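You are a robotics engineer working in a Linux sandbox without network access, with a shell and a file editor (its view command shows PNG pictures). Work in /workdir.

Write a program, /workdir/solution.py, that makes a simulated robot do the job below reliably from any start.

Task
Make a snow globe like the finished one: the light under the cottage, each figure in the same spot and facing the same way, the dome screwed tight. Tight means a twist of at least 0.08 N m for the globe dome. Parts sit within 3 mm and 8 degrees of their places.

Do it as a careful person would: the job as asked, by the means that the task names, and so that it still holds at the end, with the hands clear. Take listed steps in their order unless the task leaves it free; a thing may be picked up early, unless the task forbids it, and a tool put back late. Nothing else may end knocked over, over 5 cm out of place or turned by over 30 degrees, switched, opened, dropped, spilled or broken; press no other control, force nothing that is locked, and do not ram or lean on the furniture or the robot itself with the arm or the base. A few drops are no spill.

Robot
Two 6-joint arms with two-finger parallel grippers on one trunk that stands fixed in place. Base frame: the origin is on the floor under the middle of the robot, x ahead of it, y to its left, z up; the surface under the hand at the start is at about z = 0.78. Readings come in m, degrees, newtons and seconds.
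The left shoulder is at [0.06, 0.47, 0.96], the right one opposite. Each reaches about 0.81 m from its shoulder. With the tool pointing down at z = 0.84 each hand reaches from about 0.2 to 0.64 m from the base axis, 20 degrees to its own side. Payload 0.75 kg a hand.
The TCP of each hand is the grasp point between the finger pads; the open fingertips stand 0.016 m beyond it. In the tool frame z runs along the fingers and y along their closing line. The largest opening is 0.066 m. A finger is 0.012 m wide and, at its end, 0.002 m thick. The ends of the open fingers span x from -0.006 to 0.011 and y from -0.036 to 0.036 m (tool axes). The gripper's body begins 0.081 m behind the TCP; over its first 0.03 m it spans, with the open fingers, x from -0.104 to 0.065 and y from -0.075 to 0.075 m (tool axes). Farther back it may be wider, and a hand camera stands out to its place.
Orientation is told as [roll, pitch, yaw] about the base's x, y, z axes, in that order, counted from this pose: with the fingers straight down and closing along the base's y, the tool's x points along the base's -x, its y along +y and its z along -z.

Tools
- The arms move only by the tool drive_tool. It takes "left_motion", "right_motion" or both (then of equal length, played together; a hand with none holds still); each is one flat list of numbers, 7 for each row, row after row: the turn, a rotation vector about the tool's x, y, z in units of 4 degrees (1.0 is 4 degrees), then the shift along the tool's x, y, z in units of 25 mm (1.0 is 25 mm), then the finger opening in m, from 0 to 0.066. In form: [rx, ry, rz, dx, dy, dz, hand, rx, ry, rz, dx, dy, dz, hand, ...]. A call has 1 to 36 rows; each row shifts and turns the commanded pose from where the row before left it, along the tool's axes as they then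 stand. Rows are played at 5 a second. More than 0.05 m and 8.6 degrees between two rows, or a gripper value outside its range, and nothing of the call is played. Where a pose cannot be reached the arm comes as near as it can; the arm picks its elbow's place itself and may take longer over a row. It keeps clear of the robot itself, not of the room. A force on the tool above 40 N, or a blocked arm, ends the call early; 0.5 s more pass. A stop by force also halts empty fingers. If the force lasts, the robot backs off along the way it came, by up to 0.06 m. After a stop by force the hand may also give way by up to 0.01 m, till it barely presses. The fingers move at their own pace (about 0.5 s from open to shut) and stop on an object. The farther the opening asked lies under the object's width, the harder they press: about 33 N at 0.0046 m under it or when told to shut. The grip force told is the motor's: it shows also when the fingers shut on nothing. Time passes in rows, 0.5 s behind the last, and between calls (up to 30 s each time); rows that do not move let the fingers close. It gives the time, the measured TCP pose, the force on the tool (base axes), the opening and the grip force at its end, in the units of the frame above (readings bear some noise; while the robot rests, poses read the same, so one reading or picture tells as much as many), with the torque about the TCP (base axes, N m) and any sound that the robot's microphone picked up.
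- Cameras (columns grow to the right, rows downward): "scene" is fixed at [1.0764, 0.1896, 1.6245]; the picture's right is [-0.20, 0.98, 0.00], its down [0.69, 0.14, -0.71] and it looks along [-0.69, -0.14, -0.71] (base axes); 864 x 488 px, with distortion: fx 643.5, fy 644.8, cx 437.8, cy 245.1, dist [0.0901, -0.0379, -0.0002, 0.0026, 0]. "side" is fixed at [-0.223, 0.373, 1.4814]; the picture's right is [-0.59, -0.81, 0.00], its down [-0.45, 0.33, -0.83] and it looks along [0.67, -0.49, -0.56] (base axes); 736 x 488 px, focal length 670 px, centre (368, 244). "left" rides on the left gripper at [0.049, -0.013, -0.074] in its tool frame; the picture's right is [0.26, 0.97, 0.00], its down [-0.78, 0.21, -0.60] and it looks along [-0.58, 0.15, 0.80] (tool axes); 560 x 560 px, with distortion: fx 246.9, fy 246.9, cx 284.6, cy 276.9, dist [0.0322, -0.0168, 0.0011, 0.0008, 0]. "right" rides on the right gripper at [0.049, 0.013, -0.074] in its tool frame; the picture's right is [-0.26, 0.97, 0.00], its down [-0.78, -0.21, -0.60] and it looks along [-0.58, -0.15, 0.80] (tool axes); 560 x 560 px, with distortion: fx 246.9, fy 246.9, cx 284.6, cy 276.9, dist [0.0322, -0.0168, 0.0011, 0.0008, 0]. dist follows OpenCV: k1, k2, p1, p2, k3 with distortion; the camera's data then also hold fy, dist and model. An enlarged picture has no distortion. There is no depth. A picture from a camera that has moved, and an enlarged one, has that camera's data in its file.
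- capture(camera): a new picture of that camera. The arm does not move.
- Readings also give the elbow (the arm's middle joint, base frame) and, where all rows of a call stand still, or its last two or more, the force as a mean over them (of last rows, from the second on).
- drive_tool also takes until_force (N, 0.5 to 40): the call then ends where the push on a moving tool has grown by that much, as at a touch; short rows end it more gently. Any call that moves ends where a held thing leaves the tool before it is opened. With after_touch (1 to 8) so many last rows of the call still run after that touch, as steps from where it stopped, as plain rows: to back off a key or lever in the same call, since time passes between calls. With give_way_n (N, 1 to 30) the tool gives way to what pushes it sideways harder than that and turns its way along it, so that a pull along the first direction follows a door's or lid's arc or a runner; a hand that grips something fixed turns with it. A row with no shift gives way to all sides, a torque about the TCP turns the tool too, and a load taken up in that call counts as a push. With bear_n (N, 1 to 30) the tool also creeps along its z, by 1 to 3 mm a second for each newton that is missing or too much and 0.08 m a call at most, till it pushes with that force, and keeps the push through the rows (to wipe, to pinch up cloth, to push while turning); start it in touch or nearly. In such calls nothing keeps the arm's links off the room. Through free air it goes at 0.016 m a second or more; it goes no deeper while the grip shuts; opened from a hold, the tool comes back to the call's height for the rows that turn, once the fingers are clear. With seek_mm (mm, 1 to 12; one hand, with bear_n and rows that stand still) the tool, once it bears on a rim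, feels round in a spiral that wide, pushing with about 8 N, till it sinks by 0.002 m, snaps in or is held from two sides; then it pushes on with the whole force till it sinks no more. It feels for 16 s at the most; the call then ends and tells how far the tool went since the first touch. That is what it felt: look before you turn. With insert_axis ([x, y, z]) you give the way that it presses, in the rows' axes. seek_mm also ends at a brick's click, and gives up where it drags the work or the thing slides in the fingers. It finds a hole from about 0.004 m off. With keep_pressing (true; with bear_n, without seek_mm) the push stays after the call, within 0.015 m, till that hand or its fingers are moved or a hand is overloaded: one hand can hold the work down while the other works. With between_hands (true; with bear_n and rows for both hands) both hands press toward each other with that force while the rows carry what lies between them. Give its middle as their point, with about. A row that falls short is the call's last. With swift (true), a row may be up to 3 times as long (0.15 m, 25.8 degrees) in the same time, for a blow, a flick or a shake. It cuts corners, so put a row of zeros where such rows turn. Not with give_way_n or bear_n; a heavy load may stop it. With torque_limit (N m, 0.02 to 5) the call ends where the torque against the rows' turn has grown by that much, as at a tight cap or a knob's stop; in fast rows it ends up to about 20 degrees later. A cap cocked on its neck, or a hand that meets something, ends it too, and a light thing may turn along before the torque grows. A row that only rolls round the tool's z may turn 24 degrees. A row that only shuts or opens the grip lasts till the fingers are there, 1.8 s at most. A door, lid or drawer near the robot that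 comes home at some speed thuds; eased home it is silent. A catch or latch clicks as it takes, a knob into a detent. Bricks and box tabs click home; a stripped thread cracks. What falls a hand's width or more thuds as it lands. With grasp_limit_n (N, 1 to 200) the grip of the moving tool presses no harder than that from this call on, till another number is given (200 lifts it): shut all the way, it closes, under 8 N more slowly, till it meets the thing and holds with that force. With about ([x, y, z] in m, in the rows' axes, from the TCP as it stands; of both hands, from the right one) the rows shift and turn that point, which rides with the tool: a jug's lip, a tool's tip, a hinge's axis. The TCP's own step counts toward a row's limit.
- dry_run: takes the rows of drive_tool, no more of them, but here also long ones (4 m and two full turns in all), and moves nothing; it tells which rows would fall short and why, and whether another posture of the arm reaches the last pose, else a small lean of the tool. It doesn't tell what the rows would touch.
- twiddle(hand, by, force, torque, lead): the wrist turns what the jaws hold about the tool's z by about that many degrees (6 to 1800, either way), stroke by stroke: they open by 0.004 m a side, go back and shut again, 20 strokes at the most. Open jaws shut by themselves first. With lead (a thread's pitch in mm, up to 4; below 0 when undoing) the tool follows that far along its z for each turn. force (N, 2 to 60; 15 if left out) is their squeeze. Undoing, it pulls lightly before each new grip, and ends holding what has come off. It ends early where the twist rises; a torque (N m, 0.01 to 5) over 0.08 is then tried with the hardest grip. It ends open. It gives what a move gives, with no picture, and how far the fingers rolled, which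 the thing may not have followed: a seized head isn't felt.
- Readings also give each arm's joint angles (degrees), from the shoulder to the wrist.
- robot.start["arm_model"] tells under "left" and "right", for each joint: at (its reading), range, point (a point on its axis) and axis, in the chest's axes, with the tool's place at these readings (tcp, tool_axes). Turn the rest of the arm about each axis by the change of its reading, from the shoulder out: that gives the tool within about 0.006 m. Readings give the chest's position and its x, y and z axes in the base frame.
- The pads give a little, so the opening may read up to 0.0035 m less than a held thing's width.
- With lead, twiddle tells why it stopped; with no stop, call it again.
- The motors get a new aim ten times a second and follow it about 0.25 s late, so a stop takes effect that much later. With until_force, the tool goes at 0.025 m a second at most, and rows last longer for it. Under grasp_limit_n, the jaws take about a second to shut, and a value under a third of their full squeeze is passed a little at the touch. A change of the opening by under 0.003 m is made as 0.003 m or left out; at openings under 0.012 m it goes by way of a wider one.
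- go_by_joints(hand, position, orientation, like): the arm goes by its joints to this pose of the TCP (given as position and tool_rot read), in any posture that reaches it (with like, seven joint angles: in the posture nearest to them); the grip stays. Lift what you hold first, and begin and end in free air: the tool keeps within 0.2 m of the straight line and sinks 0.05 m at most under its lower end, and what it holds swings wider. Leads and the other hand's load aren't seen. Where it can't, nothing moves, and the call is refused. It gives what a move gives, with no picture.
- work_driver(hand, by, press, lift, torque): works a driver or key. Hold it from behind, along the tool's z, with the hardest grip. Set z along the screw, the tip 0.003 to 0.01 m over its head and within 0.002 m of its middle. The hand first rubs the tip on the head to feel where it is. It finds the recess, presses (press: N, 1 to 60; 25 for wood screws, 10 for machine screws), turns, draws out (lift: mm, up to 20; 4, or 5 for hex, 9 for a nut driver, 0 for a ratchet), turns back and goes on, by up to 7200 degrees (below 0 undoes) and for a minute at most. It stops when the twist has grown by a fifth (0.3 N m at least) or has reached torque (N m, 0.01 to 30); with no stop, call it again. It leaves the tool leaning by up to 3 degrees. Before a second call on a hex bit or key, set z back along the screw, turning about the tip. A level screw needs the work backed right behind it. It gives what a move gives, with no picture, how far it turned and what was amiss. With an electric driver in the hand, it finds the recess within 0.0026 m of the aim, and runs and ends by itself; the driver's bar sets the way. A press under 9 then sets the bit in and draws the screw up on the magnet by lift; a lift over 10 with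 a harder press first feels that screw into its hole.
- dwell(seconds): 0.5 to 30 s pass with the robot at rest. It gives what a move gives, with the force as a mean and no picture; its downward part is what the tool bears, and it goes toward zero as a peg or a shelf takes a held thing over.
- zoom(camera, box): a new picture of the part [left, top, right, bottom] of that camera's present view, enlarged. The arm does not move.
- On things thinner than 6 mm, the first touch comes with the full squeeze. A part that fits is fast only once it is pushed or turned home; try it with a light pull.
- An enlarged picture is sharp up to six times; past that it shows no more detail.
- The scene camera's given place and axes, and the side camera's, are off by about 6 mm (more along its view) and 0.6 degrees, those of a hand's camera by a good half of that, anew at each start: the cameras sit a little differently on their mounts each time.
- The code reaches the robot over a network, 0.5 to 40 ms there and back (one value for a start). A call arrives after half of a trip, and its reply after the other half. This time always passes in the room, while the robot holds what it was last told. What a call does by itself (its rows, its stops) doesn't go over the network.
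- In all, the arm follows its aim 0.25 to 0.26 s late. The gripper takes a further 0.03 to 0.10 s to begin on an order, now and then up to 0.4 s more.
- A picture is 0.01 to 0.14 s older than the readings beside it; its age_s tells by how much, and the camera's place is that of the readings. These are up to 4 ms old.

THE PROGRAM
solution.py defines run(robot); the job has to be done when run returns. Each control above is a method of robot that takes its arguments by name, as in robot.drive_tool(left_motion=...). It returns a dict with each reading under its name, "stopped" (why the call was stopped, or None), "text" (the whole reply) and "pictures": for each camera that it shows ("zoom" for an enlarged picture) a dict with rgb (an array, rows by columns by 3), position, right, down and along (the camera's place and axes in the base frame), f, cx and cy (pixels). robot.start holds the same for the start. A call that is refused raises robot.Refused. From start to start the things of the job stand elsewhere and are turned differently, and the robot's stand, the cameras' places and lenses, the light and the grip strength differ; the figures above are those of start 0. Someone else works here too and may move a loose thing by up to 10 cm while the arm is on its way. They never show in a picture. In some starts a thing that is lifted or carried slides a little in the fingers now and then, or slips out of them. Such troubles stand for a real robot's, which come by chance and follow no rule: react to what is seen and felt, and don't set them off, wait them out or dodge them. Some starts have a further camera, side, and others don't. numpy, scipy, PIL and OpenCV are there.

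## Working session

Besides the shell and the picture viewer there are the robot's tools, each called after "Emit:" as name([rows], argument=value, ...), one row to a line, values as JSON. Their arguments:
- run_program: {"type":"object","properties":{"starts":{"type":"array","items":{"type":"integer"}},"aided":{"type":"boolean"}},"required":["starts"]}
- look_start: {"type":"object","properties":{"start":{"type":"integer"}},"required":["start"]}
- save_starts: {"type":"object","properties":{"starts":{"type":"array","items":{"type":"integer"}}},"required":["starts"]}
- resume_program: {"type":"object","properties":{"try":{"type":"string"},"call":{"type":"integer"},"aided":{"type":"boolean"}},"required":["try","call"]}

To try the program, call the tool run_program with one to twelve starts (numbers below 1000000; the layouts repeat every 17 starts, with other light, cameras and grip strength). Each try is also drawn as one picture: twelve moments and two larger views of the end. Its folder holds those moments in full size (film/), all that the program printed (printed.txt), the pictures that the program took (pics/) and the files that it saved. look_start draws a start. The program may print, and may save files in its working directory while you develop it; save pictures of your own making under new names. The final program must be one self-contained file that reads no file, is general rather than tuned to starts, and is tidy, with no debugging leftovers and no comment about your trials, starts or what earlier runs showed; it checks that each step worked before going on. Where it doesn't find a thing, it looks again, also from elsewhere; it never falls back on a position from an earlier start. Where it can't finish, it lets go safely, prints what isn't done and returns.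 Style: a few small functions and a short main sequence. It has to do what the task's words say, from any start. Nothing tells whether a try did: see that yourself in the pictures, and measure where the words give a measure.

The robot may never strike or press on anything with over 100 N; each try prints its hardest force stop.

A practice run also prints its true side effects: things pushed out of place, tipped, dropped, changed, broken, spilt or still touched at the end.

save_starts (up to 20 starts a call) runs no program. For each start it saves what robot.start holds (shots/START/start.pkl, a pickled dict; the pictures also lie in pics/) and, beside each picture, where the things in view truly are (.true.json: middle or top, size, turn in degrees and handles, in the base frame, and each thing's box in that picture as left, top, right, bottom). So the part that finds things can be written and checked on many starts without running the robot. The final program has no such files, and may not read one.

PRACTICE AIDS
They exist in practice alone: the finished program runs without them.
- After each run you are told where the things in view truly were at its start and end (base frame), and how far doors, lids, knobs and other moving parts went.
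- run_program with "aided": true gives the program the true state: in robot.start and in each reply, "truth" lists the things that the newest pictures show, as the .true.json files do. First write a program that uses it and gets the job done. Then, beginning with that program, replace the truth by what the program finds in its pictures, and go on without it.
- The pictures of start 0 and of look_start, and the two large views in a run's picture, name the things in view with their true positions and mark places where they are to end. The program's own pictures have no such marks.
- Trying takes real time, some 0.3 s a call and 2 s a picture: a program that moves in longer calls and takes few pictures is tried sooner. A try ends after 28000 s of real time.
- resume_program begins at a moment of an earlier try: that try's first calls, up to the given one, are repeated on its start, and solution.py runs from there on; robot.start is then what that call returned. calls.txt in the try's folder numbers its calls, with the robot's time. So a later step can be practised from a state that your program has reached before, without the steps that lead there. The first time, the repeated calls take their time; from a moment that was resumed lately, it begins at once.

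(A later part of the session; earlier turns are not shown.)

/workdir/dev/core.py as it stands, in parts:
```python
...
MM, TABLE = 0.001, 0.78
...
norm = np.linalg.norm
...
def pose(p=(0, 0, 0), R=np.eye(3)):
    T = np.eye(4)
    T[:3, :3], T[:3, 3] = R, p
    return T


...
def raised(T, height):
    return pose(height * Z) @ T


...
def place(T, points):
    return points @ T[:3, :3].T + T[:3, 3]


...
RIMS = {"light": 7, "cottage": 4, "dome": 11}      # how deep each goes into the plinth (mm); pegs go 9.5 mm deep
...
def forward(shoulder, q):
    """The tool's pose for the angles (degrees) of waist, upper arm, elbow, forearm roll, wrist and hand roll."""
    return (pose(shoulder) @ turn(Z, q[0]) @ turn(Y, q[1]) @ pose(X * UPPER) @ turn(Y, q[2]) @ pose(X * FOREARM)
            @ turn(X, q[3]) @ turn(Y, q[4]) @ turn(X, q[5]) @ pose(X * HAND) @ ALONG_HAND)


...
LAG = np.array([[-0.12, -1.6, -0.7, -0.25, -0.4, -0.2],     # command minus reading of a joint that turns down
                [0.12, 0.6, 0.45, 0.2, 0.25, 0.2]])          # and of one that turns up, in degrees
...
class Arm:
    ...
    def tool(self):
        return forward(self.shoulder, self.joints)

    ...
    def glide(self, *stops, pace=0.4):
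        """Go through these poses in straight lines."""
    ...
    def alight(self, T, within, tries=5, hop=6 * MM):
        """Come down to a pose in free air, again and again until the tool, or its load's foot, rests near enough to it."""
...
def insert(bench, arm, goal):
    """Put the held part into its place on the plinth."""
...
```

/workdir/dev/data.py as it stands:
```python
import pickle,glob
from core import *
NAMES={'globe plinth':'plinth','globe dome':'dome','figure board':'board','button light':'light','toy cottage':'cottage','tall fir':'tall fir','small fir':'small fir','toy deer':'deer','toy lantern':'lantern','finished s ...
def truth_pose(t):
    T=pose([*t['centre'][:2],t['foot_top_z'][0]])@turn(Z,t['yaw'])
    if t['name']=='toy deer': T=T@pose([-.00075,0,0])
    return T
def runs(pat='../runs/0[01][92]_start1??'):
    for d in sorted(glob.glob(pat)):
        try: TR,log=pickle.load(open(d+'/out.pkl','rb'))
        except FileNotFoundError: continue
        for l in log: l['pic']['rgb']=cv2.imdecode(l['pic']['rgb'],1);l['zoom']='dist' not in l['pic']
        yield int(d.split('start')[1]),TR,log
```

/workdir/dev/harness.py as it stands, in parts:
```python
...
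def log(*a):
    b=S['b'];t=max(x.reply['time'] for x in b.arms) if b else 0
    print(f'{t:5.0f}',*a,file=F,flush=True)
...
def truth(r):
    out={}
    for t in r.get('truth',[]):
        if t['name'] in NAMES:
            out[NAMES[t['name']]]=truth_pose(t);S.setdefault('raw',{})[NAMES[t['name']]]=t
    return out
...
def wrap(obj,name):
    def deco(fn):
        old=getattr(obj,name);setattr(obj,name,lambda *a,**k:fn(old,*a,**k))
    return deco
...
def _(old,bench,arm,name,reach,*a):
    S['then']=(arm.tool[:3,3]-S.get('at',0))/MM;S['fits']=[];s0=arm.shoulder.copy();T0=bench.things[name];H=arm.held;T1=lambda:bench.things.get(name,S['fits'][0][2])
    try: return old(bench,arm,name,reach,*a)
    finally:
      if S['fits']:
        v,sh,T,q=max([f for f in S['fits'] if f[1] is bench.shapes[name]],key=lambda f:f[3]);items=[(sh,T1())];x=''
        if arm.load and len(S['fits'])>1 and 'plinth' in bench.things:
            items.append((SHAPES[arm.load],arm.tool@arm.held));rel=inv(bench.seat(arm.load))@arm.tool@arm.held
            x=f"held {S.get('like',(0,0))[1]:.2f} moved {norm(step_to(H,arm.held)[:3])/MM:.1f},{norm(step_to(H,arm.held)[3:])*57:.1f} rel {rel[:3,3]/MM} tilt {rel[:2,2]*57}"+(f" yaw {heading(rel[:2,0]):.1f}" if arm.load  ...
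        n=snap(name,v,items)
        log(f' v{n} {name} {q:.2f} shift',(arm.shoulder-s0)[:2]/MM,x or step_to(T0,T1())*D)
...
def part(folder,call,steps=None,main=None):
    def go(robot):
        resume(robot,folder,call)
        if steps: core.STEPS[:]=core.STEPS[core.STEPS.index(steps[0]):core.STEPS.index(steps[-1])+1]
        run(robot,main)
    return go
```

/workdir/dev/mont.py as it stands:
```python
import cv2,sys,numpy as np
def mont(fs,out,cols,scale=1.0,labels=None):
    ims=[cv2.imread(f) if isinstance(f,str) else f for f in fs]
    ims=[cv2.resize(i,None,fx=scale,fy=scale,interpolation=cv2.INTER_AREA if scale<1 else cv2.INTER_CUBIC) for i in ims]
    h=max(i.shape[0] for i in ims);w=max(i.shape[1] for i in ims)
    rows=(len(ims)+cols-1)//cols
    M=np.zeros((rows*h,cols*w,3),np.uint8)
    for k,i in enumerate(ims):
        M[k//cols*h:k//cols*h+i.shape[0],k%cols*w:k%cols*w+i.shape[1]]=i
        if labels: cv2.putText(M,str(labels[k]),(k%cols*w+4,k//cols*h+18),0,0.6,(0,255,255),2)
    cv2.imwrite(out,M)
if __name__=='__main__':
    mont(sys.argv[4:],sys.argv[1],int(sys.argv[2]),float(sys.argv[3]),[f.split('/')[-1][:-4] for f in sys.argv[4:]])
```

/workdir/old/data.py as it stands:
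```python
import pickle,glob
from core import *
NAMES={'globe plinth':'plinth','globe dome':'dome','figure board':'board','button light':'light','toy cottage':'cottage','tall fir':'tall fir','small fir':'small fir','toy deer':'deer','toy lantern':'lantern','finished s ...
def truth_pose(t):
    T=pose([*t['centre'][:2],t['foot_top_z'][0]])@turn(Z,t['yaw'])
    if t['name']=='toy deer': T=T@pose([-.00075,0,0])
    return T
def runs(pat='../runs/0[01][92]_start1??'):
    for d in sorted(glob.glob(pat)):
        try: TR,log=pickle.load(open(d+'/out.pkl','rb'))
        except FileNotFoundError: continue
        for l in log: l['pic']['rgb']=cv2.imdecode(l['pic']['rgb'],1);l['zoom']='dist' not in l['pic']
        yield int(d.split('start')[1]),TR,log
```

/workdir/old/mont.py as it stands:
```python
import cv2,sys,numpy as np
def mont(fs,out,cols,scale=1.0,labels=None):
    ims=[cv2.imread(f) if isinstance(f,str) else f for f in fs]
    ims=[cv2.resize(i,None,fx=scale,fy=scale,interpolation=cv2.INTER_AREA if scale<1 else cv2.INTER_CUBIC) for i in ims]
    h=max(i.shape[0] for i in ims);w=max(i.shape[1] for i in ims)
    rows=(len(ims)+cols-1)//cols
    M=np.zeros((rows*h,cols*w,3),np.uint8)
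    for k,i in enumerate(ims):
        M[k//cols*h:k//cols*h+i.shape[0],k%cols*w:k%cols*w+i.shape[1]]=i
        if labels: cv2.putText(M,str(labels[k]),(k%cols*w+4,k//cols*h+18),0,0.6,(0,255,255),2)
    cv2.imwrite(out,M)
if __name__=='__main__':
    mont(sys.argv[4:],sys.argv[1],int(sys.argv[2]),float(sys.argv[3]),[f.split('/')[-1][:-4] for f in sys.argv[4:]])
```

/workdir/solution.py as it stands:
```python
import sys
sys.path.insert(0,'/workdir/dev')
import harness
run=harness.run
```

```bash
cd /workdir; grep -h FINAL runs/0[4-7]*/log.txt | grep -c ok; grep FINAL runs/0[4-7]*/log.txt | grep BAD | cut -c1-150; for d in $(ls -d runs/0[5-7]*_start*); do [ -f $d/log.txt ] || continue; echo -n "${d#runs/}: "; sed 's/  */ /g; s/\[ /[/g' $d/log.txt | awk '/== dome/{p=1} /before letting|STRAIGHT|screw/{p=0} p&&/held/' | sed -E 's/.*moved ([0-9.,]+) rel (\[[^]]*\]).*Fz ([-0-9.]+) miss (\[[^]]*\]).*/\2F\3 m\4/' | awk '{split($3,a,"]"); if (a[1]+0<14) printf "%s | ", $0}'; echo; done | grep '|' | cut -c1-330
```

```text
55
runs/041_start204/log.txt:  269 FINAL lig BAD [-2.2  0.3 -0.0] yaw 83 tilt 56 cot BAD [-120.0 -118.8  -32.5] yaw 109 tilt 0 tal BAD [ 54.7 140.9 -26.3
runs/043_start211/log.txt:  819 FINAL lig ok cot ok tal BAD [ 12.4 314.6 -26.3] yaw 106 tilt 0 sma BAD [-98.8 382.0 -26.2] yaw 115 tilt 0 dee BAD [11.
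runs/044_start213/log.txt:  970 FINAL lig ok cot ok tal BAD [-302.9 -112.1  -26.3] yaw -75 tilt 0 sma ok dee ok lan BAD [-263.3   17.2  -20.3] yaw -3 
runs/044_start214/log.txt:  541 FINAL lig ok cot ok tal BAD [187.1 162.8 -26.3] yaw 3 tilt 0 sma BAD [-14.3  98.3 -26.2] yaw 151 tilt 0 dee BAD [ 27.2
runs/047_start212/log.txt: 1233 FINAL lig ok cot ok tal ok sma ok dee ok lan ok dom BAD [ 152.7 -105.1  -25.5] yaw -115 tilt 0 plinth [0.49, -0.081] -
runs/049_start226/log.txt: 1397 FINAL lig ok cot ok tal BAD [132.4 113.6 -26.3] yaw 155 tilt 0 sma ok dee ok lan BAD [201.7  86.7 -10.3] yaw 162 tilt 
runs/051_start231/log.txt:  817 FINAL lig BAD [ 55.4 295.4 -23.0] yaw -174 tilt 90 cot BAD [-252.8   95.2  -32.5] yaw -124 tilt 0 tal BAD [-10.0 203.5
runs/053_start229/log.txt:  244 FINAL lig ok cot BAD [-143.3    8.1  -16.5] yaw 136 tilt 0 tal BAD [-115.0  126.9  -26.3] yaw -111 tilt 0 sma BAD [ 96
runs/064_start234/log.txt:  966 FINAL cot ok tal ok sma ok dee ok lan ok dom BAD [-0.0  0.0  6.5] yaw 93 tilt 0 plinth [0.426, -0.14] -99.0
runs/066_start305/log.txt:  948 FINAL cot BAD [-1.8 15.7  4.5] yaw 5 tilt 49 tal ok sma ok dee ok lan ok dom BAD [0.0 0.0 6.5] yaw -100 tilt 0 plinth 
runs/067_start305/log.txt:  948 FINAL lig BAD [-3.6 -1.7  1.0] yaw 137 tilt 42 cot BAD [-1.8 15.7  4.5] yaw 5 tilt 49 tal ok sma ok dee ok lan ok dom 
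runs/069_start310/log.txt:  588 FINAL lig ok cot ok tal ok sma ok dee ok lan ok dom BAD [0.0 0.0 6.5] yaw 4 tilt 0 plinth [0.381, -0.177] -94.0
runs/070_start310/log.txt:  563 FINAL cot ok tal ok sma ok dee ok lan ok dom BAD [-0.0  0.0  6.5] yaw 0 tilt 0 plinth [0.381, -0.177] -92.0
runs/071_start310/log.txt:  619 FINAL cot ok tal ok sma ok dee ok lan ok dom BAD [0.0 0.0 6.5] yaw 6 tilt 0 plinth [0.38, -0.178] -93.0
runs/072_start310/log.txt:  702 FINAL cot ok tal ok sma ok dee ok lan ok dom BAD [0.0 0.0 6.5] yaw -88 tilt 0 plinth [0.383, -0.183] -88.0
runs/075_start49/log.txt:  999 FINAL lig BAD [-1.2  2.1  2.0] yaw 40 tilt 37 cot ok tal ok sma ok dee ok lan ok dom ok plinth [0.385, -0.141] -88.0
050_start226: [1.1 2.4 12.5]F9.8 m[-1.5 1.6 -1.6] | [1.2 2.0 13.1]F7.9 m[-0.0 1.5 0.7] | [1.2 2.0 13.1]F7.9 m[-0.0 1.5 0.7] | [-3.2 -2.7 11.3]F13.1 m[1.5 -0.5 -0.4] | [-3.2 -2.7 11.3]F13.1 m[1.5 -0.5 -0.4] | [-2.2 -4.9 11.2]F9.5 m[3.2 0.7 1.6] | [-1.0 0.2 9.2]F9.8 m[1.9 1.3 0.2] | [-0.4 -0.1 9.5]F7.8 m[1.9 1.3 0.2] | [-1.6 -2.1 
050_start230: [-0.1 -0.2 7.7]F14.1 m[1.0 1.2 0.2] | [-0.0 -0.3 8.3]F10.9 m[1.0 1.2 0.2] | 
050_start241: [0.3 0.1 6.5]F16.7 m[0.7 0.5 0.4] | [0.3 0.2 6.5]F17.2 m[0.7 0.5 0.4] | 
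051_start227: [-0.3 0.4 6.7]F12.3 m[-0.0 0.6 -0.0] | [-0.3 0.4 6.7]F11.0 m[-0.0 0.6 -0.0] | 
051_start229: [0.3 -0.6 8.9]F7.7 m[1.2 0.9 -1.0] | [0.5 -0.6 8.9]F8.0 m[1.2 0.9 -1.0] | [0.6 -0.1 9.1]F6.2 m[2.6 0.7 -1.3] | [0.2 0.6 9.9]F5.9 m[2.6 0.7 -1.3] | [0.1 -0.3 9.4]F7.9 m[2.4 2.0 1.0] | [-1.2 1.7 9.5]F7.6 m[2.4 2.0 1.0] | [-0.4 0.8 9.7]F7.6 m[2.1 2.4 1.1] | [0.2 0.6 10.2]F6.6 m[2.1 2.4 1.1] | [1.2 -0.9 9.1]F7.2 m[2.2 
051_start232: [0.3 2.9 11.4]F12.8 m[1.8 -0.9 -0.1] | [0.3 -0.4 6.7]F13.3 m[-0.0 1.7 -0.8] | [0.2 -0.3 6.8]F6.6 m[-0.0 1.7 -0.8] | 
052_start231: [-0.2 -0.4 7.0]F17.6 m[1.6 0.4 -0.5] | [-0.2 -0.3 7.0]F14.5 m[1.6 0.4 -0.5] | 
054_start229: [0.4 -0.5 7.3]F9.3 m[1.5 0.8 0.2] | [0.3 -0.4 7.3]F6.2 m[1.5 0.8 0.2] | 
054_start234: [1.5 2.2 9.2]F13.2 m[2.6 -0.2 2.0] | [-0.4 -0.2 8.9]F9.5 m[1.4 1.1 -0.6] | [-1.7 -0.1 9.0]F10.9 m[1.4 1.1 -0.6] | [-0.1 -0.2 8.3]F11.0 m[1.5 0.8 1.0] | [0.0 -0.3 8.7]F14.5 m[1.5 0.8 1.0] | 
054_start236: [-1.0 2.0 10.5]F10.6 m[1.0 1.2 -0.5] | [0.1 -0.3 6.8]F7.3 m[-0.1 1.6 0.2] | [-0.0 -0.3 6.8]F9.0 m[-0.1 1.6 0.2] | 
054_start237: [-0.1 0.0 8.0]F14.8 m[1.5 0.8 0.1] | [-0.0 0.1 8.0]F14.1 m[1.5 0.8 0.1] | 
063_start234: [0.7 1.8 10.7]F9.4 m[1.6 0.3 -2.0] | [0.7 2.5 11.1]F11.8 m[1.8 0.3 0.7] | [0.2 -0.3 6.8]F15.4 m[1.9 1.0 1.9] | [0.2 -0.4 7.0]F11.4 m[1.9 1.0 1.9] | 
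064_start234:  813 !! stopped in row 8 (right hand): the held thing left the tool; the commanded pose is now the measured one |  816 PRINT Trying again: the right arm was stopped: stopped in row 8 (right hand): the held thing left the tool; the commanded pose is now the measured one | [-0.3 -2.2 9.6]F11.1 m[0.8 0.8 0.6] | [-0.1 
065_start234: [0.0 -0.2 7.5]F5.4 m[0.3 0.1 0.5] | [0.2 -0.3 6.7]F16.3 m[0.3 0.1 0.5] | 
068_start305:  875 !! stopped in row 6 (right hand): the held thing left the tool; the commanded pose is now the measured one |  879 PRINT Trying again: the right arm was stopped: stopped in row 6 (right hand): the held thing left the tool; the commanded pose is now the measured one | [0.3 0.5 6.9]F4.4 m[-0.2 0.4 -0.7] | [0.3 0.
068_start308: [0.2 -0.3 6.9]F16.1 m[1.3 0.6 -0.7] | [0.1 -0.3 6.7]F11.1 m[1.3 0.6 -0.7] | 
068_start309: [0.2 0.2 6.8]F14.6 m[0.5 0.2 0.0] | [0.2 0.1 6.8]F14.4 m[0.5 0.2 0.0] | 
068_start310: [0.0 -0.3 8.3]F11.5 m[0.9 2.6 0.0] | [0.2 -0.1 8.6]F10.9 m[0.9 2.6 0.0] | 
069_start310: [0.2 -0.2 7.9]F15.9 m[0.5 1.4 0.0] | [0.3 -0.2 8.0]F9.7 m[0.5 1.4 0.0] | 
070_start310: [0.2 -0.2 6.6]F16.4 m[0.7 0.5 0.8] | [0.1 -0.3 6.7]F8.1 m[0.7 0.5 0.8] | 
071_start310: [0.2 2.8 8.9]F10.6 m[1.0 -0.7 0.5] | [0.3 2.6 9.0]F10.2 m[1.0 -0.7 0.5] | [-1.3 1.1 8.2]F15.2 m[0.2 1.0 -1.5] | [-1.4 1.4 8.4]F10.2 m[0.2 1.0 -1.5] | 
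072_start310:  501 !! stopped in row 1 (right hand): the held thing left the tool; the commanded pose is now the measured one |  506 PRINT Trying again: the right arm was stopped: stopped in row 1 (right hand): the held thing left the tool; the commanded pose is now the measured one | [-1.1 -0.3 9.9]F11.3 m[1.1 0.9 -1.0] | [-2.6
075_start311: [-0.1 0.3 6.9]F10.1 m[1.0 0.6 -0.7] | [-0.2 0.3 6.9]F8.4 m[1.0 0.6 -0.7] | 
075_start32: [-1.5 0.8 10.1]F10.9 m[-0.2 0.9 -0.8] | [2.4 2.9 11.4]F13.2 m[1.0 -2.0 -1.4] | [0.2 -0.4 6.8]F15.5 m[0.6 0.7 0.2] | [0.2 -0.3 7.0]F7.2 m[0.6 0.7 0.2] | 
075_start33: [-0.1 0.1 7.0]F9.0 m[-1.1 2.5 -1.4] | [-0.1 0.1 6.6]F9.0 m[-1.1 2.5 -1.4] | 
075_start49: [1.6 2.4 10.0]F15.8 m[2.5 -0.6 -0.2] | [-0.4 1.5 8.6]F8.3 m[1.6 2.5 1.1] | [-1.5 0.9 8.4]F13.6 m[1.6 2.5 1.1] | 
```

```bash
cd /workdir/dev; cat > t66.py <<'E'
import sys,pickle
from core import *
from data import *
np.set_printoptions(precision=2,suppress=True,linewidth=200,floatmode='fixed')
for d in sys.argv[1:]:
    holds,lags=pickle.load(open(d+'/dump.pkl','rb'));H=[h for h in holds if h['load']=='dome']
    held=H[3]['after'];prev=None;print(d)
    L=[l for l in lags if l[1]=='dome'];ref=place(forward(np.zeros(3),L[-1][3]),held[:3,3])
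    for side,load,aim,read,way,before,F,Tq in L:
        foot=(place(forward(np.zeros(3),read),held[:3,3])-ref)/MM
        if foot[2]<14 and norm(foot[:2])<20: print(' foot',foot.round(1),'aim-read-lag',aim-read-LAG[way,range(6)],way,'dq',read-before,'Fz',F[2])
E
python3 t66.py ../runs/075_start49 ../runs/075_start32 | sed 's/  */ /g'
```

```text
../runs/075_start49
 foot [-13.90 -5.90 10.80] aim-read-lag [ 0.09 -0.53 -0.10 0.05 0.31 -0.12] [0 1 1 1 0 0] dq [-0.21 0.83 3.98 -0.01 -4.81 -0.11] Fz 5.3
 foot [-13.40 -4.90 8.50] aim-read-lag [ 0.05 -0.40 -0.12 -0.00 0.42 0.00] [0 1 1 1 0 0] dq [-0.10 0.18 0.19 0.21 -0.48 -0.16] Fz 4.9
 foot [-13.40 -4.90 8.90] aim-read-lag [ 0.08 -0.41 0.06 -0.11 0.25 0.07] [0 1 1 1 0 0] dq [-0.08 -0.02 -0.05 0.11 0.06 -0.12] Fz 5.0
 foot [-11.30 -7.70 8.00] aim-read-lag [ 0.10 -0.52 0.18 0.39 0.11 0.13] [0 1 1 0 0 0] dq [-0.07 0.09 0.05 -0.50 -0.01 -0.11] Fz 5.3
 foot [-16.00 -4.40 7.00] aim-read-lag [-0.02 -0.46 -0.09 -0.11 0.24 -0.24] [1 1 1 1 0 1] dq [ 0.35 -0.05 0.28 0.46 -0.15 0.60] Fz 5.3
 foot [-10.70 -6.80 7.60] aim-read-lag [ 0.23 -0.53 0.02 0.17 0.39 0.42] [0 1 1 0 0 0] dq [-0.48 0.16 -0.36 -0.23 0.00 -0.90] Fz 5.5
 foot [-4.50 -4.70 4.80] aim-read-lag [0.34 0.08 0.42 0.34 0.58 0.19] [0 1 1 0 0 0] dq [-0.09 0.06 0.53 -0.38 -1.67 0.07] Fz 15.8
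 foot [-4.40 -5.70 11.90] aim-read-lag [ 0.06 -0.53 0.06 0.36 0.14 0.07] [0 1 1 0 0 0] dq [ 0.19 -0.10 -1.26 -0.40 1.69 0.18] Fz 5.1
 foot [-8.80 -4.40 6.60] aim-read-lag [ 0.00 -0.66 0.12 0.23 0.15 0.03] [1 1 1 0 0 1] dq [ 1.26 -1.21 2.96 -1.17 -2.64 1.38] Fz 2.7
 foot [-10.10 -4.70 6.80] aim-read-lag [ 0.07 -0.53 -0.08 -0.09 0.15 0.11] [0 1 1 1 0 0] dq [-0.14 -0.14 0.13 0.34 0.08 -0.17] Fz 4.6
 foot [-6.80 -6.20 7.70] aim-read-lag [ 0.08 -0.42 -0.17 0.35 0.30 0.05] [0 1 1 0 0 0] dq [-0.14 0.01 -0.14 -0.41 -0.05 -0.08] Fz 5.5
 foot [-9.90 -5.40 6.50] aim-read-lag [ 0.17 -0.47 -0.23 -0.10 0.13 0.12] [0 1 1 1 0 0] dq [0.05 0.06 0.09 0.42 0.13 0.09] Fz 3.2
 foot [-6.50 -3.80 8.40] aim-read-lag [-0.04 -0.68 0.33 0.32 -0.03 0.16] [0 1 1 0 0 0] dq [ 0.14 0.36 -0.87 -0.40 0.32 -0.13] Fz 4.8
 foot [-2.10 -2.40 1.40] aim-read-lag [ 0.20 -0.11 0.10 0.39 0.57 -0.30] [0 1 1 0 0 1] dq [-0.02 0.49 0.69 -0.44 -1.73 0.54] Fz 8.3
 foot [0.00 0.00 0.00] aim-read-lag [ 0.14 0.07 0.15 -0.01 0.29 0.22] [0 1 1 0 0 1] dq [ 0.04 0.13 0.13 -0.05 -0.76 0.00] Fz 13.6
../runs/075_start32
 foot [-4.30 -4.90 8.90] aim-read-lag [ 0.43 -0.48 0.12 0.12 -0.23 0.36] [0 1 1 0 0 0] dq [-0.02 0.78 4.27 -0.29 -4.73 -0.03] Fz 6.3
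 foot [-5.80 -1.20 8.30] aim-read-lag [ 0.12 -0.25 -0.42 0.05 0.39 0.26] [1 1 1 1 0 0] dq [ 0.43 -0.04 0.17 0.05 -0.44 0.22] Fz 5.7
 foot [-5.20 -2.40 5.80] aim-read-lag [ 0.28 -0.32 -0.26 -0.19 0.15 0.11] [0 1 1 1 0 0] dq [-0.42 0.23 0.15 0.37 -0.21 -0.53] Fz 3.4
 foot [-3.40 -5.80 5.00] aim-read-lag [ 0.23 -0.47 -0.24 0.41 -0.08 0.08] [0 1 1 0 0 0] dq [-0.04 0.22 -0.16 -0.58 0.29 -0.06] Fz 0.4
 foot [-3.90 -0.10 6.40] aim-read-lag [ 0.28 -0.31 -0.34 -0.18 0.41 0.12] [0 1 1 1 0 0] dq [ 0.15 0.01 -0.31 0.55 -0.25 0.17] Fz 5.1
 foot [-2.30 -3.70 5.20] aim-read-lag [ 0.23 -0.46 -0.32 0.31 0.40 0.41] [0 1 1 0 0 0] dq [-0.10 -0.05 0.33 -0.46 -0.15 -0.45] Fz 5.5
 foot [-5.00 -2.90 5.40] aim-read-lag [ 0.28 -0.47 -0.35 0.00 0.27 0.06] [0 1 1 1 0 1] dq [ 0.09 -0.07 0.05 0.28 0.21 0.49] Fz 4.4
 foot [-0.80 0.90 2.70] aim-read-lag [0.34 0.08 0.08 0.03 0.53 0.12] [0 1 1 1 0 1] dq [ 0.00 0.43 -0.09 -0.09 -1.03 0.25] Fz 10.9
 foot [ 0.40 1.50 10.70] aim-read-lag [ 0.31 -0.22 -0.51 0.04 0.61 0.13] [0 1 1 1 0 1] dq [ 0.03 0.01 -1.59 -0.11 1.70 0.23] Fz 5.6
 foot [-0.80 1.20 5.90] aim-read-lag [ 0.34 -0.57 -0.02 -0.04 0.38 0.48] [0 1 1 1 0 0] dq [-0.10 -1.80 3.73 0.36 -3.58 -1.76] Fz 5.0
 foot [-3.70 -1.70 1.90] aim-read-lag [ 0.36 -0.62 -0.67 -0.03 0.68 0.19] [0 1 1 1 0 1] dq [-0.02 -0.13 0.95 -0.01 -0.42 0.30] Fz 4.5
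 foot [-1.00 0.20 8.60] aim-read-lag [ 0.41 -0.19 -0.49 -0.02 0.57 0.35] [0 1 1 1 0 0] dq [-0.04 -0.27 -0.88 -0.01 0.64 -0.15] Fz 5.7
 foot [-4.30 1.20 6.40] aim-read-lag [ 0.15 -0.31 -0.37 -0.13 0.27 0.23] [1 1 1 1 0 0] dq [ 0.30 0.11 0.24 0.10 -0.06 0.17] Fz 5.5
 foot [-1.20 -3.60 4.40] aim-read-lag [ 0.30 -0.22 -0.81 0.39 0.50 0.28] [0 1 1 0 0 0] dq [-0.36 0.03 0.35 -0.47 -0.25 -0.27] Fz 2.0
 foot [ 3.60 -2.00 3.60] aim-read-lag [ 0.50 0.59 -0.49 0.25 0.69 0.58] [0 1 1 0 0 0] dq [-0.04 0.05 0.14 -0.35 -0.97 -0.08] Fz 13.2
 foot [ 6.10 -2.40 9.90] aim-read-lag [ 0.41 -0.14 -0.75 0.33 0.76 0.21] [0 1 1 0 0 0] dq [ 0.05 0.12 -1.40 -0.43 1.42 0.26] Fz 5.2
 foot [-3.80 0.50 4.80] aim-read-lag [ 0.10 -0.43 -0.44 0.03 0.08 0.01] [1 1 1 1 0 0] dq [ 1.05 -0.07 1.05 0.11 -0.38 0.22] Fz 8.4
 foot [-0.60 -0.70 5.70] aim-read-lag [ 0.37 -0.22 -0.68 -0.20 0.35 0.46] [0 1 1 1 0 0] dq [-0.56 -0.02 -0.13 0.29 -0.08 -0.76] Fz 3.0
 foot [1.20 0.60 0.00] aim-read-lag [ 0.28 -0.09 -0.06 0.04 -0.05 0.25] [0 1 1 1 0 0] dq [ 0.02 0.91 -0.26 -0.11 -0.44 0.08] Fz 15.5
 foot [0.00 0.00 0.00] aim-read-lag [ 0.33 0.38 -0.62 -0.20 -0.15 0.42] [0 1 1 1 0 0] dq [-0.04 0.20 -0.31 0.14 0.51 -0.10] Fz 7.2
```

```bash
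cd /workdir/dev; cat > t67.py <<'E'
import sys,pickle,glob
from core import *
np.set_printoptions(precision=2,suppress=True,linewidth=200,floatmode='fixed')
rows=[]
for d in sorted(glob.glob('../runs/0[5-7]*_start*/dump.pkl')):
    try: holds,lags=pickle.load(open(d,'rb'))
    except Exception as e: continue
    for a,b in zip(lags,lags[1:]):
        if a[0]!=b[0] or a[1]!=b[1]: continue
        # two successive alight tries: both end going down, at nearly the same pose
        if abs(b[3]-a[3]).max()<1.3 and list(a[4][[1,2,4]])==list(b[4][[1,2,4]]) and abs(b[3]-b[5]-(b[3]-a[3])).max()<.02 and b[6][2]<7.5 and a[6][2]<7.5:
            rows.append((d.split('/')[2],b[1],a[4],b[4],b[2]-a[2],b[3]-a[3],b[2]-b[3],a[2]-a[3]))
print(len(rows))
for kind,sel in (('none',lambda l:l is None),('fig',lambda l:l not in(None,'dome')),('dome',lambda l:l=='dome')):
    R=[r for r in rows if sel(r[1])];print(kind,len(R))
    for j in (0,3,5):
        wa,wb,da,dr,eb,ea=(np.array([r[k][j] for r in R]) for k in(2,3,4,5,6,7))
        flip=wa!=wb;sgn=2*wb-1
        h=((eb-ea)*sgn)[flip]/2
        same=~flip
        print(f'  j{j} flips {flip.sum()} half-hysteresis pct',np.percentile(h,[10,30,50,70,90]),'LAG',LAG[1,j],'| same way: change of lag',np.percentile(((eb-ea)*sgn)[same],[10,50,90]))
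print('by run, j3 / j0 / j5')
for d in dict.fromkeys(r[0] for r in rows):
    o=[]
    for j in (3,0,5):
        h=[(r[6][j]-r[7][j])*(2*r[3][j]-1)/2 for r in rows if r[0]==d and r[2][j]!=r[3][j]]
        o.append(f'{np.median(h):.2f}({len(h)})' if h else '-')
    if len([r for r in rows if r[0]==d])>25: print(d,*o)
E
python3 t67.py
```

```text
1316
none 480
  j0 flips 233 half-hysteresis pct [-0.01  0.03  0.05  0.07  0.11] LAG 0.12 | same way: change of lag [-0.13 -0.04  0.04]
  j3 flips 157 half-hysteresis pct [-0.07 -0.01  0.02  0.05  0.10] LAG 0.2 | same way: change of lag [-0.38 -0.04  0.21]
  j5 flips 85 half-hysteresis pct [-0.11 -0.01  0.05  0.10  0.15] LAG 0.2 | same way: change of lag [-0.45 -0.06  0.28]
fig 629
  j0 flips 287 half-hysteresis pct [0.00 0.04 0.06 0.08 0.11] LAG 0.12 | same way: change of lag [-0.13 -0.03  0.07]
  j3 flips 104 half-hysteresis pct [-0.08 -0.01  0.02  0.06  0.11] LAG 0.2 | same way: change of lag [-0.35 -0.03  0.28]
  j5 flips 28 half-hysteresis pct [-0.14 -0.01  0.04  0.09  0.16] LAG 0.2 | same way: change of lag [-0.38 -0.04  0.35]
dome 207
  j0 flips 87 half-hysteresis pct [-0.01  0.02  0.05  0.08  0.12] LAG 0.12 | same way: change of lag [-0.12 -0.02  0.07]
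  j3 flips 117 half-hysteresis pct [-0.09 -0.04 -0.00  0.03  0.09] LAG 0.2 | same way: change of lag [-0.30 -0.03  0.24]
  j5 flips 68 half-hysteresis pct [-0.06  0.02  0.06  0.11  0.17] LAG 0.2 | same way: change of lag [-0.32 -0.06  0.27]
by run, j3 / j0 / j5
050_start226 -0.00(21) 0.07(37) 0.09(10)
050_start230 0.03(24) 0.04(40) 0.09(8)
050_start241 0.05(14) 0.05(37) 0.07(8)
051_start227 0.03(19) 0.04(38) 0.08(9)
051_start229 -0.02(9) 0.07(32) -0.01(6)
051_start232 0.00(24) 0.05(25) 0.13(12)
052_start231 0.03(10) 0.09(13) 0.05(3)
054_start229 0.04(14) 0.07(28) -
054_start234 -0.05(20) 0.02(45) 0.02(7)
054_start236 0.01(13) 0.06(24) 0.05(10)
054_start237 0.00(36) 0.06(38) 0.07(14)
068_start305 -0.02(16) 0.06(22) 0.13(5)
068_start308 0.02(17) 0.09(18) 0.03(15)
068_start309 0.09(12) 0.06(25) 0.03(6)
068_start310 0.02(18) 0.10(24) 0.04(13)
075_start311 -0.06(5) 0.06(12) 0.05(3)
075_start32 0.03(23) 0.06(35) 0.05(11)
075_start33 0.03(30) 0.05(44) 0.05(11)
075_start49 0.02(14) 0.06(26) 0.03(8)
```

```bash
cd /workdir; cat dev/res.sh; cat dev/cock.py; for s in 49 32 33 311; do sed 's/  */ /g' runs/075_start$s/log.txt | grep -B3 "== dome" | grep -E "CP|==" | cut -c1-120; done
```

```text
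#!/bin/bash
# res.sh folder call first [last]
cat > /workdir/solution.py <<F
import sys; sys.path.insert(0,'/workdir/dev')
import harness
run=harness.part('$1',$2,['$3','${4:-screwing}'])
F
import harness,core
from core import *
def make(folder,call,ax,deg,last='dome'):
    @harness.wrap(core,'peck')
    def _(old,bench,arm,target):
        def tilted(h):
            foot=raised(bench.seat('dome'),h)[:3,3]
            return pose(foot)@turn(np.array(ax,float),deg)@pose(-foot)@target(h)
        old(bench,arm,tilted)
    return harness.part(folder,call,['dome',last])
 720 CP 373 survey
 726 == dome right lean [10.0 10.0] w 0.0262 from [0.379, -0.315, 0.78] to seat 0.2s
 803 CP 498 survey
 809 == dome right lean [10.0 10.0] w 0.0262 from [0.37, -0.333, 0.78] to seat 0.2s
 1024 CP 515 survey
 1033 == dome right lean [10.0 10.0] w 0.0262 from [0.373, -0.215, 0.78] to seat 0.2s
 688 CP 438 survey
 693 == dome right lean [20.0 20.0] w 0.0262 from [0.377, -0.279, 0.78] to seat 0.2s
```

```bash
cd /workdir; cat > dev/lagx.py <<'E'
import harness,core
from core import *
class Stop(Exception): pass
def make(folder,call,step,sets):
    @harness.wrap(core,'peck')
    def _(old,bench,arm,target):
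        rng=np.random.default_rng(1);L0=core.LAG.copy();h=(RIMS.get(arm.load,9.5)+14)*MM
        n=[0];oldglide=arm.glide
        def g(*a,**k): n[0]+=1;oldglide(*a,**k)
        arm.glide=g
        foot=lambda T:((arm.tool-T)@arm.held)[:3,3]/MM
        for rep in range(2):
          for st in sets:
            core.LAG[:]=L0
            for j,w in zip((0,3,5),st): core.LAG[:,j]=L0[:,j].mean()+np.array([-w,w])
            o=[];tr=[];e=[]
            for k in range(4):
                arm.glide(pose([*rng.normal(0,1.2*MM,2),0])@target(h+6*MM),pace=.15);n[0]=0
                arm.alight(target(h),0.8*MM,tries=5,hop=4*MM);tr.append(n[0]);m=foot(target(h))
                arm.glide(raised(arm.tool,-4*MM),pace=0.08);m2=foot(target(h-4*MM));o.append(norm(m[:2]));e.append(m2)
            harness.log('LAGX',st,'tries',tr,'miss',np.array(o),'after descent',norm(np.array(e)[:,:2],axis=1),'mean',np.mean(e,0))
        raise Stop
    def main(robot):
        try: core.run(robot)
        except Stop: pass
    return harness.part(folder,call,[step,step],main)
E
cat > solution.py <<'E'
import sys; sys.path.insert(0,'/workdir/dev')
import lagx
run=lagx.make('075_start49',373,'dome',[(.12,.22,.2),(.05,.03,.05),(0,0,0),(.08,.1,.1)])
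E
grep -n "" runs/075_start49/calls.txt | sed -n 372,376p
```

```text
372:372 716.9 s zoom
373:373 720.3 s drive_tool
374:374 726.5 s drive_tool
375:375 726.5 s capture
376:376 726.8 s zoom
```

Emit:
resume_program(try="075_start49", call=373, aided=true)

```text
start 49: the program ran to its end; ended at 1015 s after 147 calls; force stops 0; side effects: globe dome is still touched; globe dome does not stay where it was left; picture: runs/076_start49/film.png
truly, at the start (base frame, m): globe plinth middle [0.383, -0.142, 0.798], turned -91.0 degrees; button light middle [0.261, 0.12, 0.792], turned 39.0 degrees; toy cottage middle [0.313, 0.229, 0.795], turned 1.0 degrees; tall fir middle [0.463, 0.027, 0.818], turned -100.0 degrees; small fir middle [0.27, -0.05, 0.807], turned 103.0 degrees; toy deer middle [0.319, 0.07, 0.81], turned -92.0 degrees; toy lantern middle [0.391, 0.123, 0.819], turned -92.0 degrees; globe dome middle [0.368, -0.324, 0.85], turned 132.0 degrees; figure board middle [0.354, 0.069, 0.788], turned -92.0 degrees; clear wrapper middle [0.587, -0.028, 0.785], its own corners [[0.553, -0.024, 0.78], [0.561, -0.049, 0.78], [0.62, -0.025, 0.78], [0.615, -0.011, 0.781]], 72% lying open; fox card middle [0.579, 0.277, 0.781], turned -48.0 degrees; frosted paper sprig middle [0.604, 0.301, 0.78], turned 45.0 degrees; paper deer cutout middle [0.627, 0.282, 0.781], turned 23.0 degrees; fine paintbrush middle [0.65, -0.05, 0.783], turned 23.0 degrees; paper hat cutout middle [0.576, 0.378, 0.781], turned 101.0 degrees; finished snow globe middle [0.38, -0.497, 0.863], turned -87.0 degrees
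truly, at the end (base frame, m): globe plinth middle [0.382, -0.142, 0.798], turned -91.0 degrees; button light middle [0.403, -0.141, 0.817], turned -8.0 degrees; toy cottage middle [0.403, -0.142, 0.832], turned -91.0 degrees; tall fir middle [0.391, -0.106, 0.844], turned 164.0 degrees; small fir middle [0.389, -0.177, 0.833], turned 125.0 degrees; toy deer middle [0.354, -0.128, 0.83], turned -91.0 degrees; toy lantern middle [0.352, -0.163, 0.839], turned -34.0 degrees; globe dome middle [0.383, -0.14, 0.891], turned -120.0 degrees; figure board middle [0.356, 0.068, 0.788], turned -92.0 degrees; clear wrapper middle [0.587, -0.028, 0.785], its own corners [[0.553, -0.024, 0.78], [0.561, -0.049, 0.78], [0.62, -0.025, 0.78], [0.615, -0.011, 0.781]], 72% lying open; paste spatula middle [0.676, -0.106, 0.787], turned -147.0 degrees; small sorting dish middle [0.625, -0.29, 0.793], turned -90.0 degrees; fine paintbrush middle [0.65, -0.05, 0.783], turned 23.0 degrees; soft dusting brush middle [0.524, -0.41, 0.785], turned -87.0 degrees; flat paintbrush middle [0.559, -0.4, 0.785], turned -82.0 degrees; finished snow globe middle [0.38, -0.497, 0.863], turned -87.0 degrees
```

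```bash
cd /workdir; grep LAGX runs/076_start49/log.txt | sed 's/  */ /g'
```

```text
 804 LAGX (0.12, 0.22, 0.2) tries [1, 1, 2, 1] miss [0.6 0.7 0.5 0.8] after descent [0.8 0.5 0.7 1.0] mean [-0.1 0.3 0.1]
 829 LAGX (0.05, 0.03, 0.05) tries [1, 1, 2, 1] miss [0.5 0.3 0.3 0.2] after descent [0.6 0.6 0.1 0.4] mean [ 0.2 -0.1 -0.4]
 863 LAGX (0, 0, 0) tries [2, 1, 4, 2] miss [0.4 0.2 0.4 0.2] after descent [0.7 0.4 0.8 1.1] mean [ 0.4 -0.0 0.5]
 903 LAGX (0.08, 0.1, 0.1) tries [3, 3, 2, 3] miss [0.5 0.4 0.3 0.7] after descent [0.7 0.4 0.6 0.2] mean [ 0.0 -0.3 0.7]
 927 LAGX (0.12, 0.22, 0.2) tries [2, 1, 1, 1] miss [0.6 0.3 0.6 0.6] after descent [0.7 0.5 0.8 0.6] mean [ 0.4 -0.4 0.6]
 953 LAGX (0.05, 0.03, 0.05) tries [2, 2, 1, 1] miss [0.5 0.6 0.1 0.4] after descent [0.5 2.0 0.7 0.8] mean [-0.6 -0.7 -0.4]
 989 LAGX (0, 0, 0) tries [2, 1, 5, 2] miss [0.5 0.2 0.8 0.7] after descent [2.0 0.4 0.3 0.3] mean [-0.1 -0.3 -0.2]
 1015 LAGX (0.08, 0.1, 0.1) tries [3, 1, 1, 1] miss [0.7 0.3 0.6 0.6] after descent [0.9 0.3 1.3 1.3] mean [ 0.5 -0.1 -0.3]
```

```bash
cd /workdir/dev; R=../runs/075_start33; python3 mont.py m1.png 4 0.6 $R/v083_plinth.jpg $R/v084_plinth.jpg $R/v085_seatlantern.jpg $R/v086_astray.jpg; cat > lanx.py <<'E'
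import harness,core
from core import *
class Stop(Exception): pass
def make(folder,call,step):
    S=harness.S
    @harness.wrap(core.Arm,'play')
    def _(old,arm,*a,**k):
        old(arm,*a,**k);b=S['b']
        if step in b.done:
            r=arm.robot.capture(camera='scene');harness.truth(r);t=S['raw'][step]
            harness.log('PROBE',t['centre'],t['tilt'],'tool',(arm.tool[:3,3]-(arm.shoulder-arm.base)).round(4).tolist(),'gap',arm.gap,'F',arm.reply[arm.side+'_ft_force'],arm.reply['text'][-200:].replace('\n',' ') if 'sound' in arm.reply['text'] else '')
    return harness.part(folder,call,[step,step])
E
cat > ../solution.py <<'E'
import sys; sys.path.insert(0,'/workdir/dev')
import lanx
run=lanx.make('075_start33',321,'lantern')
E
```

```text
(no output)
```

View /workdir/dev/m1.png

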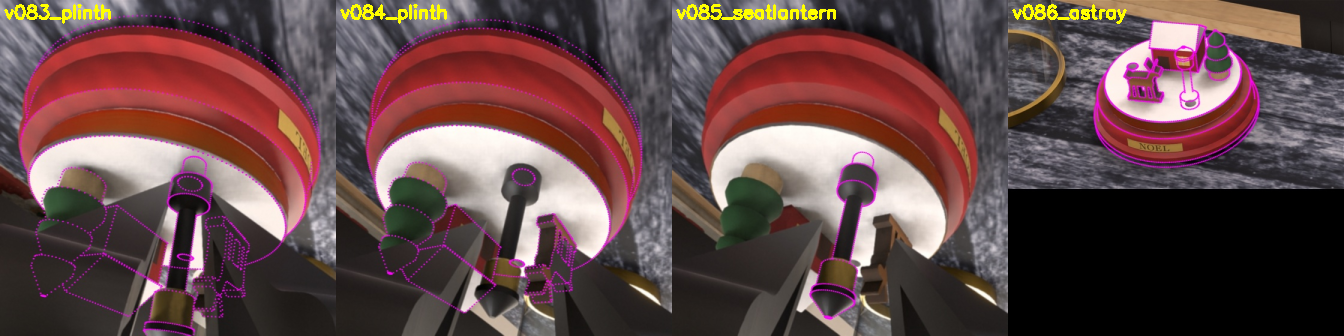

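Emit:
resume_program(try="075_start33", call=321, aided=true)

```text
start 33: the program ran to its end; ended at 726 s after 45 calls; force stops 0; side effects: none; picture: runs/077_start33/film.png
truly, at the start (base frame, m): globe plinth middle [0.337, -0.065, 0.798], turned 102.0 degrees; button light middle [0.409, 0.109, 0.792], turned -25.0 degrees; toy cottage middle [0.276, 0.155, 0.795], turned -171.0 degrees; tall fir middle [0.5, 0.066, 0.818], turned -114.0 degrees; small fir middle [0.263, 0.264, 0.807], turned 59.0 degrees; toy deer middle [0.325, 0.202, 0.81], turned -90.0 degrees; toy lantern middle [0.395, 0.258, 0.819], turned -90.0 degrees; globe dome middle [0.351, -0.227, 0.85], turned -96.0 degrees; figure board middle [0.36, 0.203, 0.788], turned -90.0 degrees; fox card middle [0.579, 0.377, 0.781], turned -48.0 degrees; paper hat cutout middle [0.576, 0.478, 0.781], turned 101.0 degrees; frosted paper sprig middle [0.604, 0.401, 0.78], turned 45.0 degrees; plywood sledge shape middle [0.611, 0.492, 0.783], turned 70.0 degrees; clear wrapper middle [0.587, 0.072, 0.785], its own corners [[0.553, 0.076, 0.78], [0.561, 0.051, 0.78], [0.62, 0.075, 0.78], [0.615, 0.089, 0.781]], 72% lying open; paper deer cutout middle [0.627, 0.382, 0.781], turned 23.0 degrees; paper baubles cutout middle [0.627, 0.457, 0.782], turned -131.0 degrees
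truly, at the end (base frame, m): globe plinth middle [0.336, -0.064, 0.798], turned 101.0 degrees; button light middle [0.315, -0.068, 0.817], turned -174.0 degrees; toy cottage middle [0.315, -0.069, 0.832], turned 100.0 degrees; tall fir middle [0.5, 0.066, 0.818], turned -114.0 degrees; small fir middle [0.322, -0.031, 0.833], turned 147.0 degrees; toy deer middle [0.367, -0.072, 0.83], turned 100.0 degrees; toy lantern middle [0.362, -0.037, 0.839], turned -95.0 degrees; globe dome middle [0.351, -0.227, 0.85], turned -96.0 degrees; finished snow globe middle [0.344, -0.396, 0.863], turned -105.0 degrees; paper hat cutout middle [0.576, 0.478, 0.781], turned 101.0 degrees; foam tape roll middle [0.599, 0.559, 0.785], turned -90.0 degrees; plywood sledge shape middle [0.611, 0.492, 0.783], turned 70.0 degrees; paper poinsettia middle [0.614, 0.495, 0.78], turned 63.0 degrees; fox card middle [0.579, 0.377, 0.781], turned -48.0 degrees; paper baubles cutout middle [0.627, 0.457, 0.782], turned -131.0 degrees; frosted paper sprig middle [0.604, 0.401, 0.78], turned 45.0 degrees
The snow globe is finished.
```

```bash
cd /workdir; sed 's/  */ /g' runs/077_start33/log.txt | tail -12 | cut -c1-220; cd dev; cat > /tmp/l.py <<'E'
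import pickle
from core import *
np.set_printoptions(precision=1,suppress=True,linewidth=200,floatmode='fixed')
holds,lags=pickle.load(open('../runs/075_start33/dump.pkl','rb'))
k=[i for i,l in enumerate(lags) if l[1]=='lantern' and lags[i+1][1] is None][0]
for l in lags[k-1:k+4]:
    print(l[0],l[1],'foot',forward(np.zeros(3),l[3])[:3,3]/MM,'q',l[3],'F',l[6])
E
PYTHONPATH=.:$PYTHONPATH python3 /tmp/l.py
```

```text
 708 v8 plinth 0.47 shift [-0.3 -0.2] held 0.72 moved 0.3,0.2 rel [0.3 0.8 0.0] tilt [-1.3 -1.1] Fz 6.2 miss [ 0.2 -0.6 0.5] then [ 0.3 0.6 -13.1]
 714 before letting go TRUE rel [-0.5 -0.7 -0.3] yaw 164 tilt 2 pl [0.336, -0.064] 101.0
 714 after TRUE rel [-0.5 -0.7 -0.3] yaw 164 tilt 0 pl [0.336, -0.064] 101.0
 715 v9 plinth 0.55 shift [0.2 0.1] [ 0.0 0.0 0.0 0.1 0.0 -0.3]
 718 PROBE [0.362, -0.037, 0.839] 0 tool [0.3611, -0.0343, 0.9203] gap 0.0253 F [-0.9, 0.2, -9.0] 
 718 v10 SEAT lantern 0.76 [0.2 0.6 0.0] tilt 0.3 yaw -0.1
 718 CP 361 survey
 724 PROBE [0.362, -0.037, 0.839] 0 tool [0.3259, 0.5176, 1.0614] gap 0.0253 F [11.2, 2.0, 6.1] 
 724 v11 CHECK 0.66 cot83 dee81 sma82 lan88 1s
 724 PRINT The snow globe is finished.
 724 FINAL lig ok cot ok tal BAD [ 132.3 -193.8 -26.3] yaw 145 tilt 0 sma ok dee ok lan ok dom BAD [-162.9 16.4 -25.5] yaw 163 tilt 0 plinth [0.336, -0.064] 101.0
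 724 END
left lantern foot [ 303.8 -508.1 -116.6] q [-49.5 -27.0  43.0 -31.8  69.7  86.1] F [0.3, 0.2, 7.7]
left lantern foot [ 304.8 -508.7 -124.9] q [-49.4 -25.8  42.5 -32.1  69.5  86.1] F [3.5, -3.0, 9.2]
left None foot [ 307.6 -510.9 -103.3] q [-49.4 -26.1  38.7 -31.0  73.2  83.3] F [6.9, -8.6, -6.2]
left None foot [ 310.0 -512.6  -36.2] q [-49.4 -27.0  27.4 -29.7  84.4  76.9] F [-2.6, 1.5, -7.6]
left None foot [270.1  48.6 106.7] q [  10.7 -105.6  104.9   -0.7   74.2    0.6] F [12.2, 1.0, 5.5]
```

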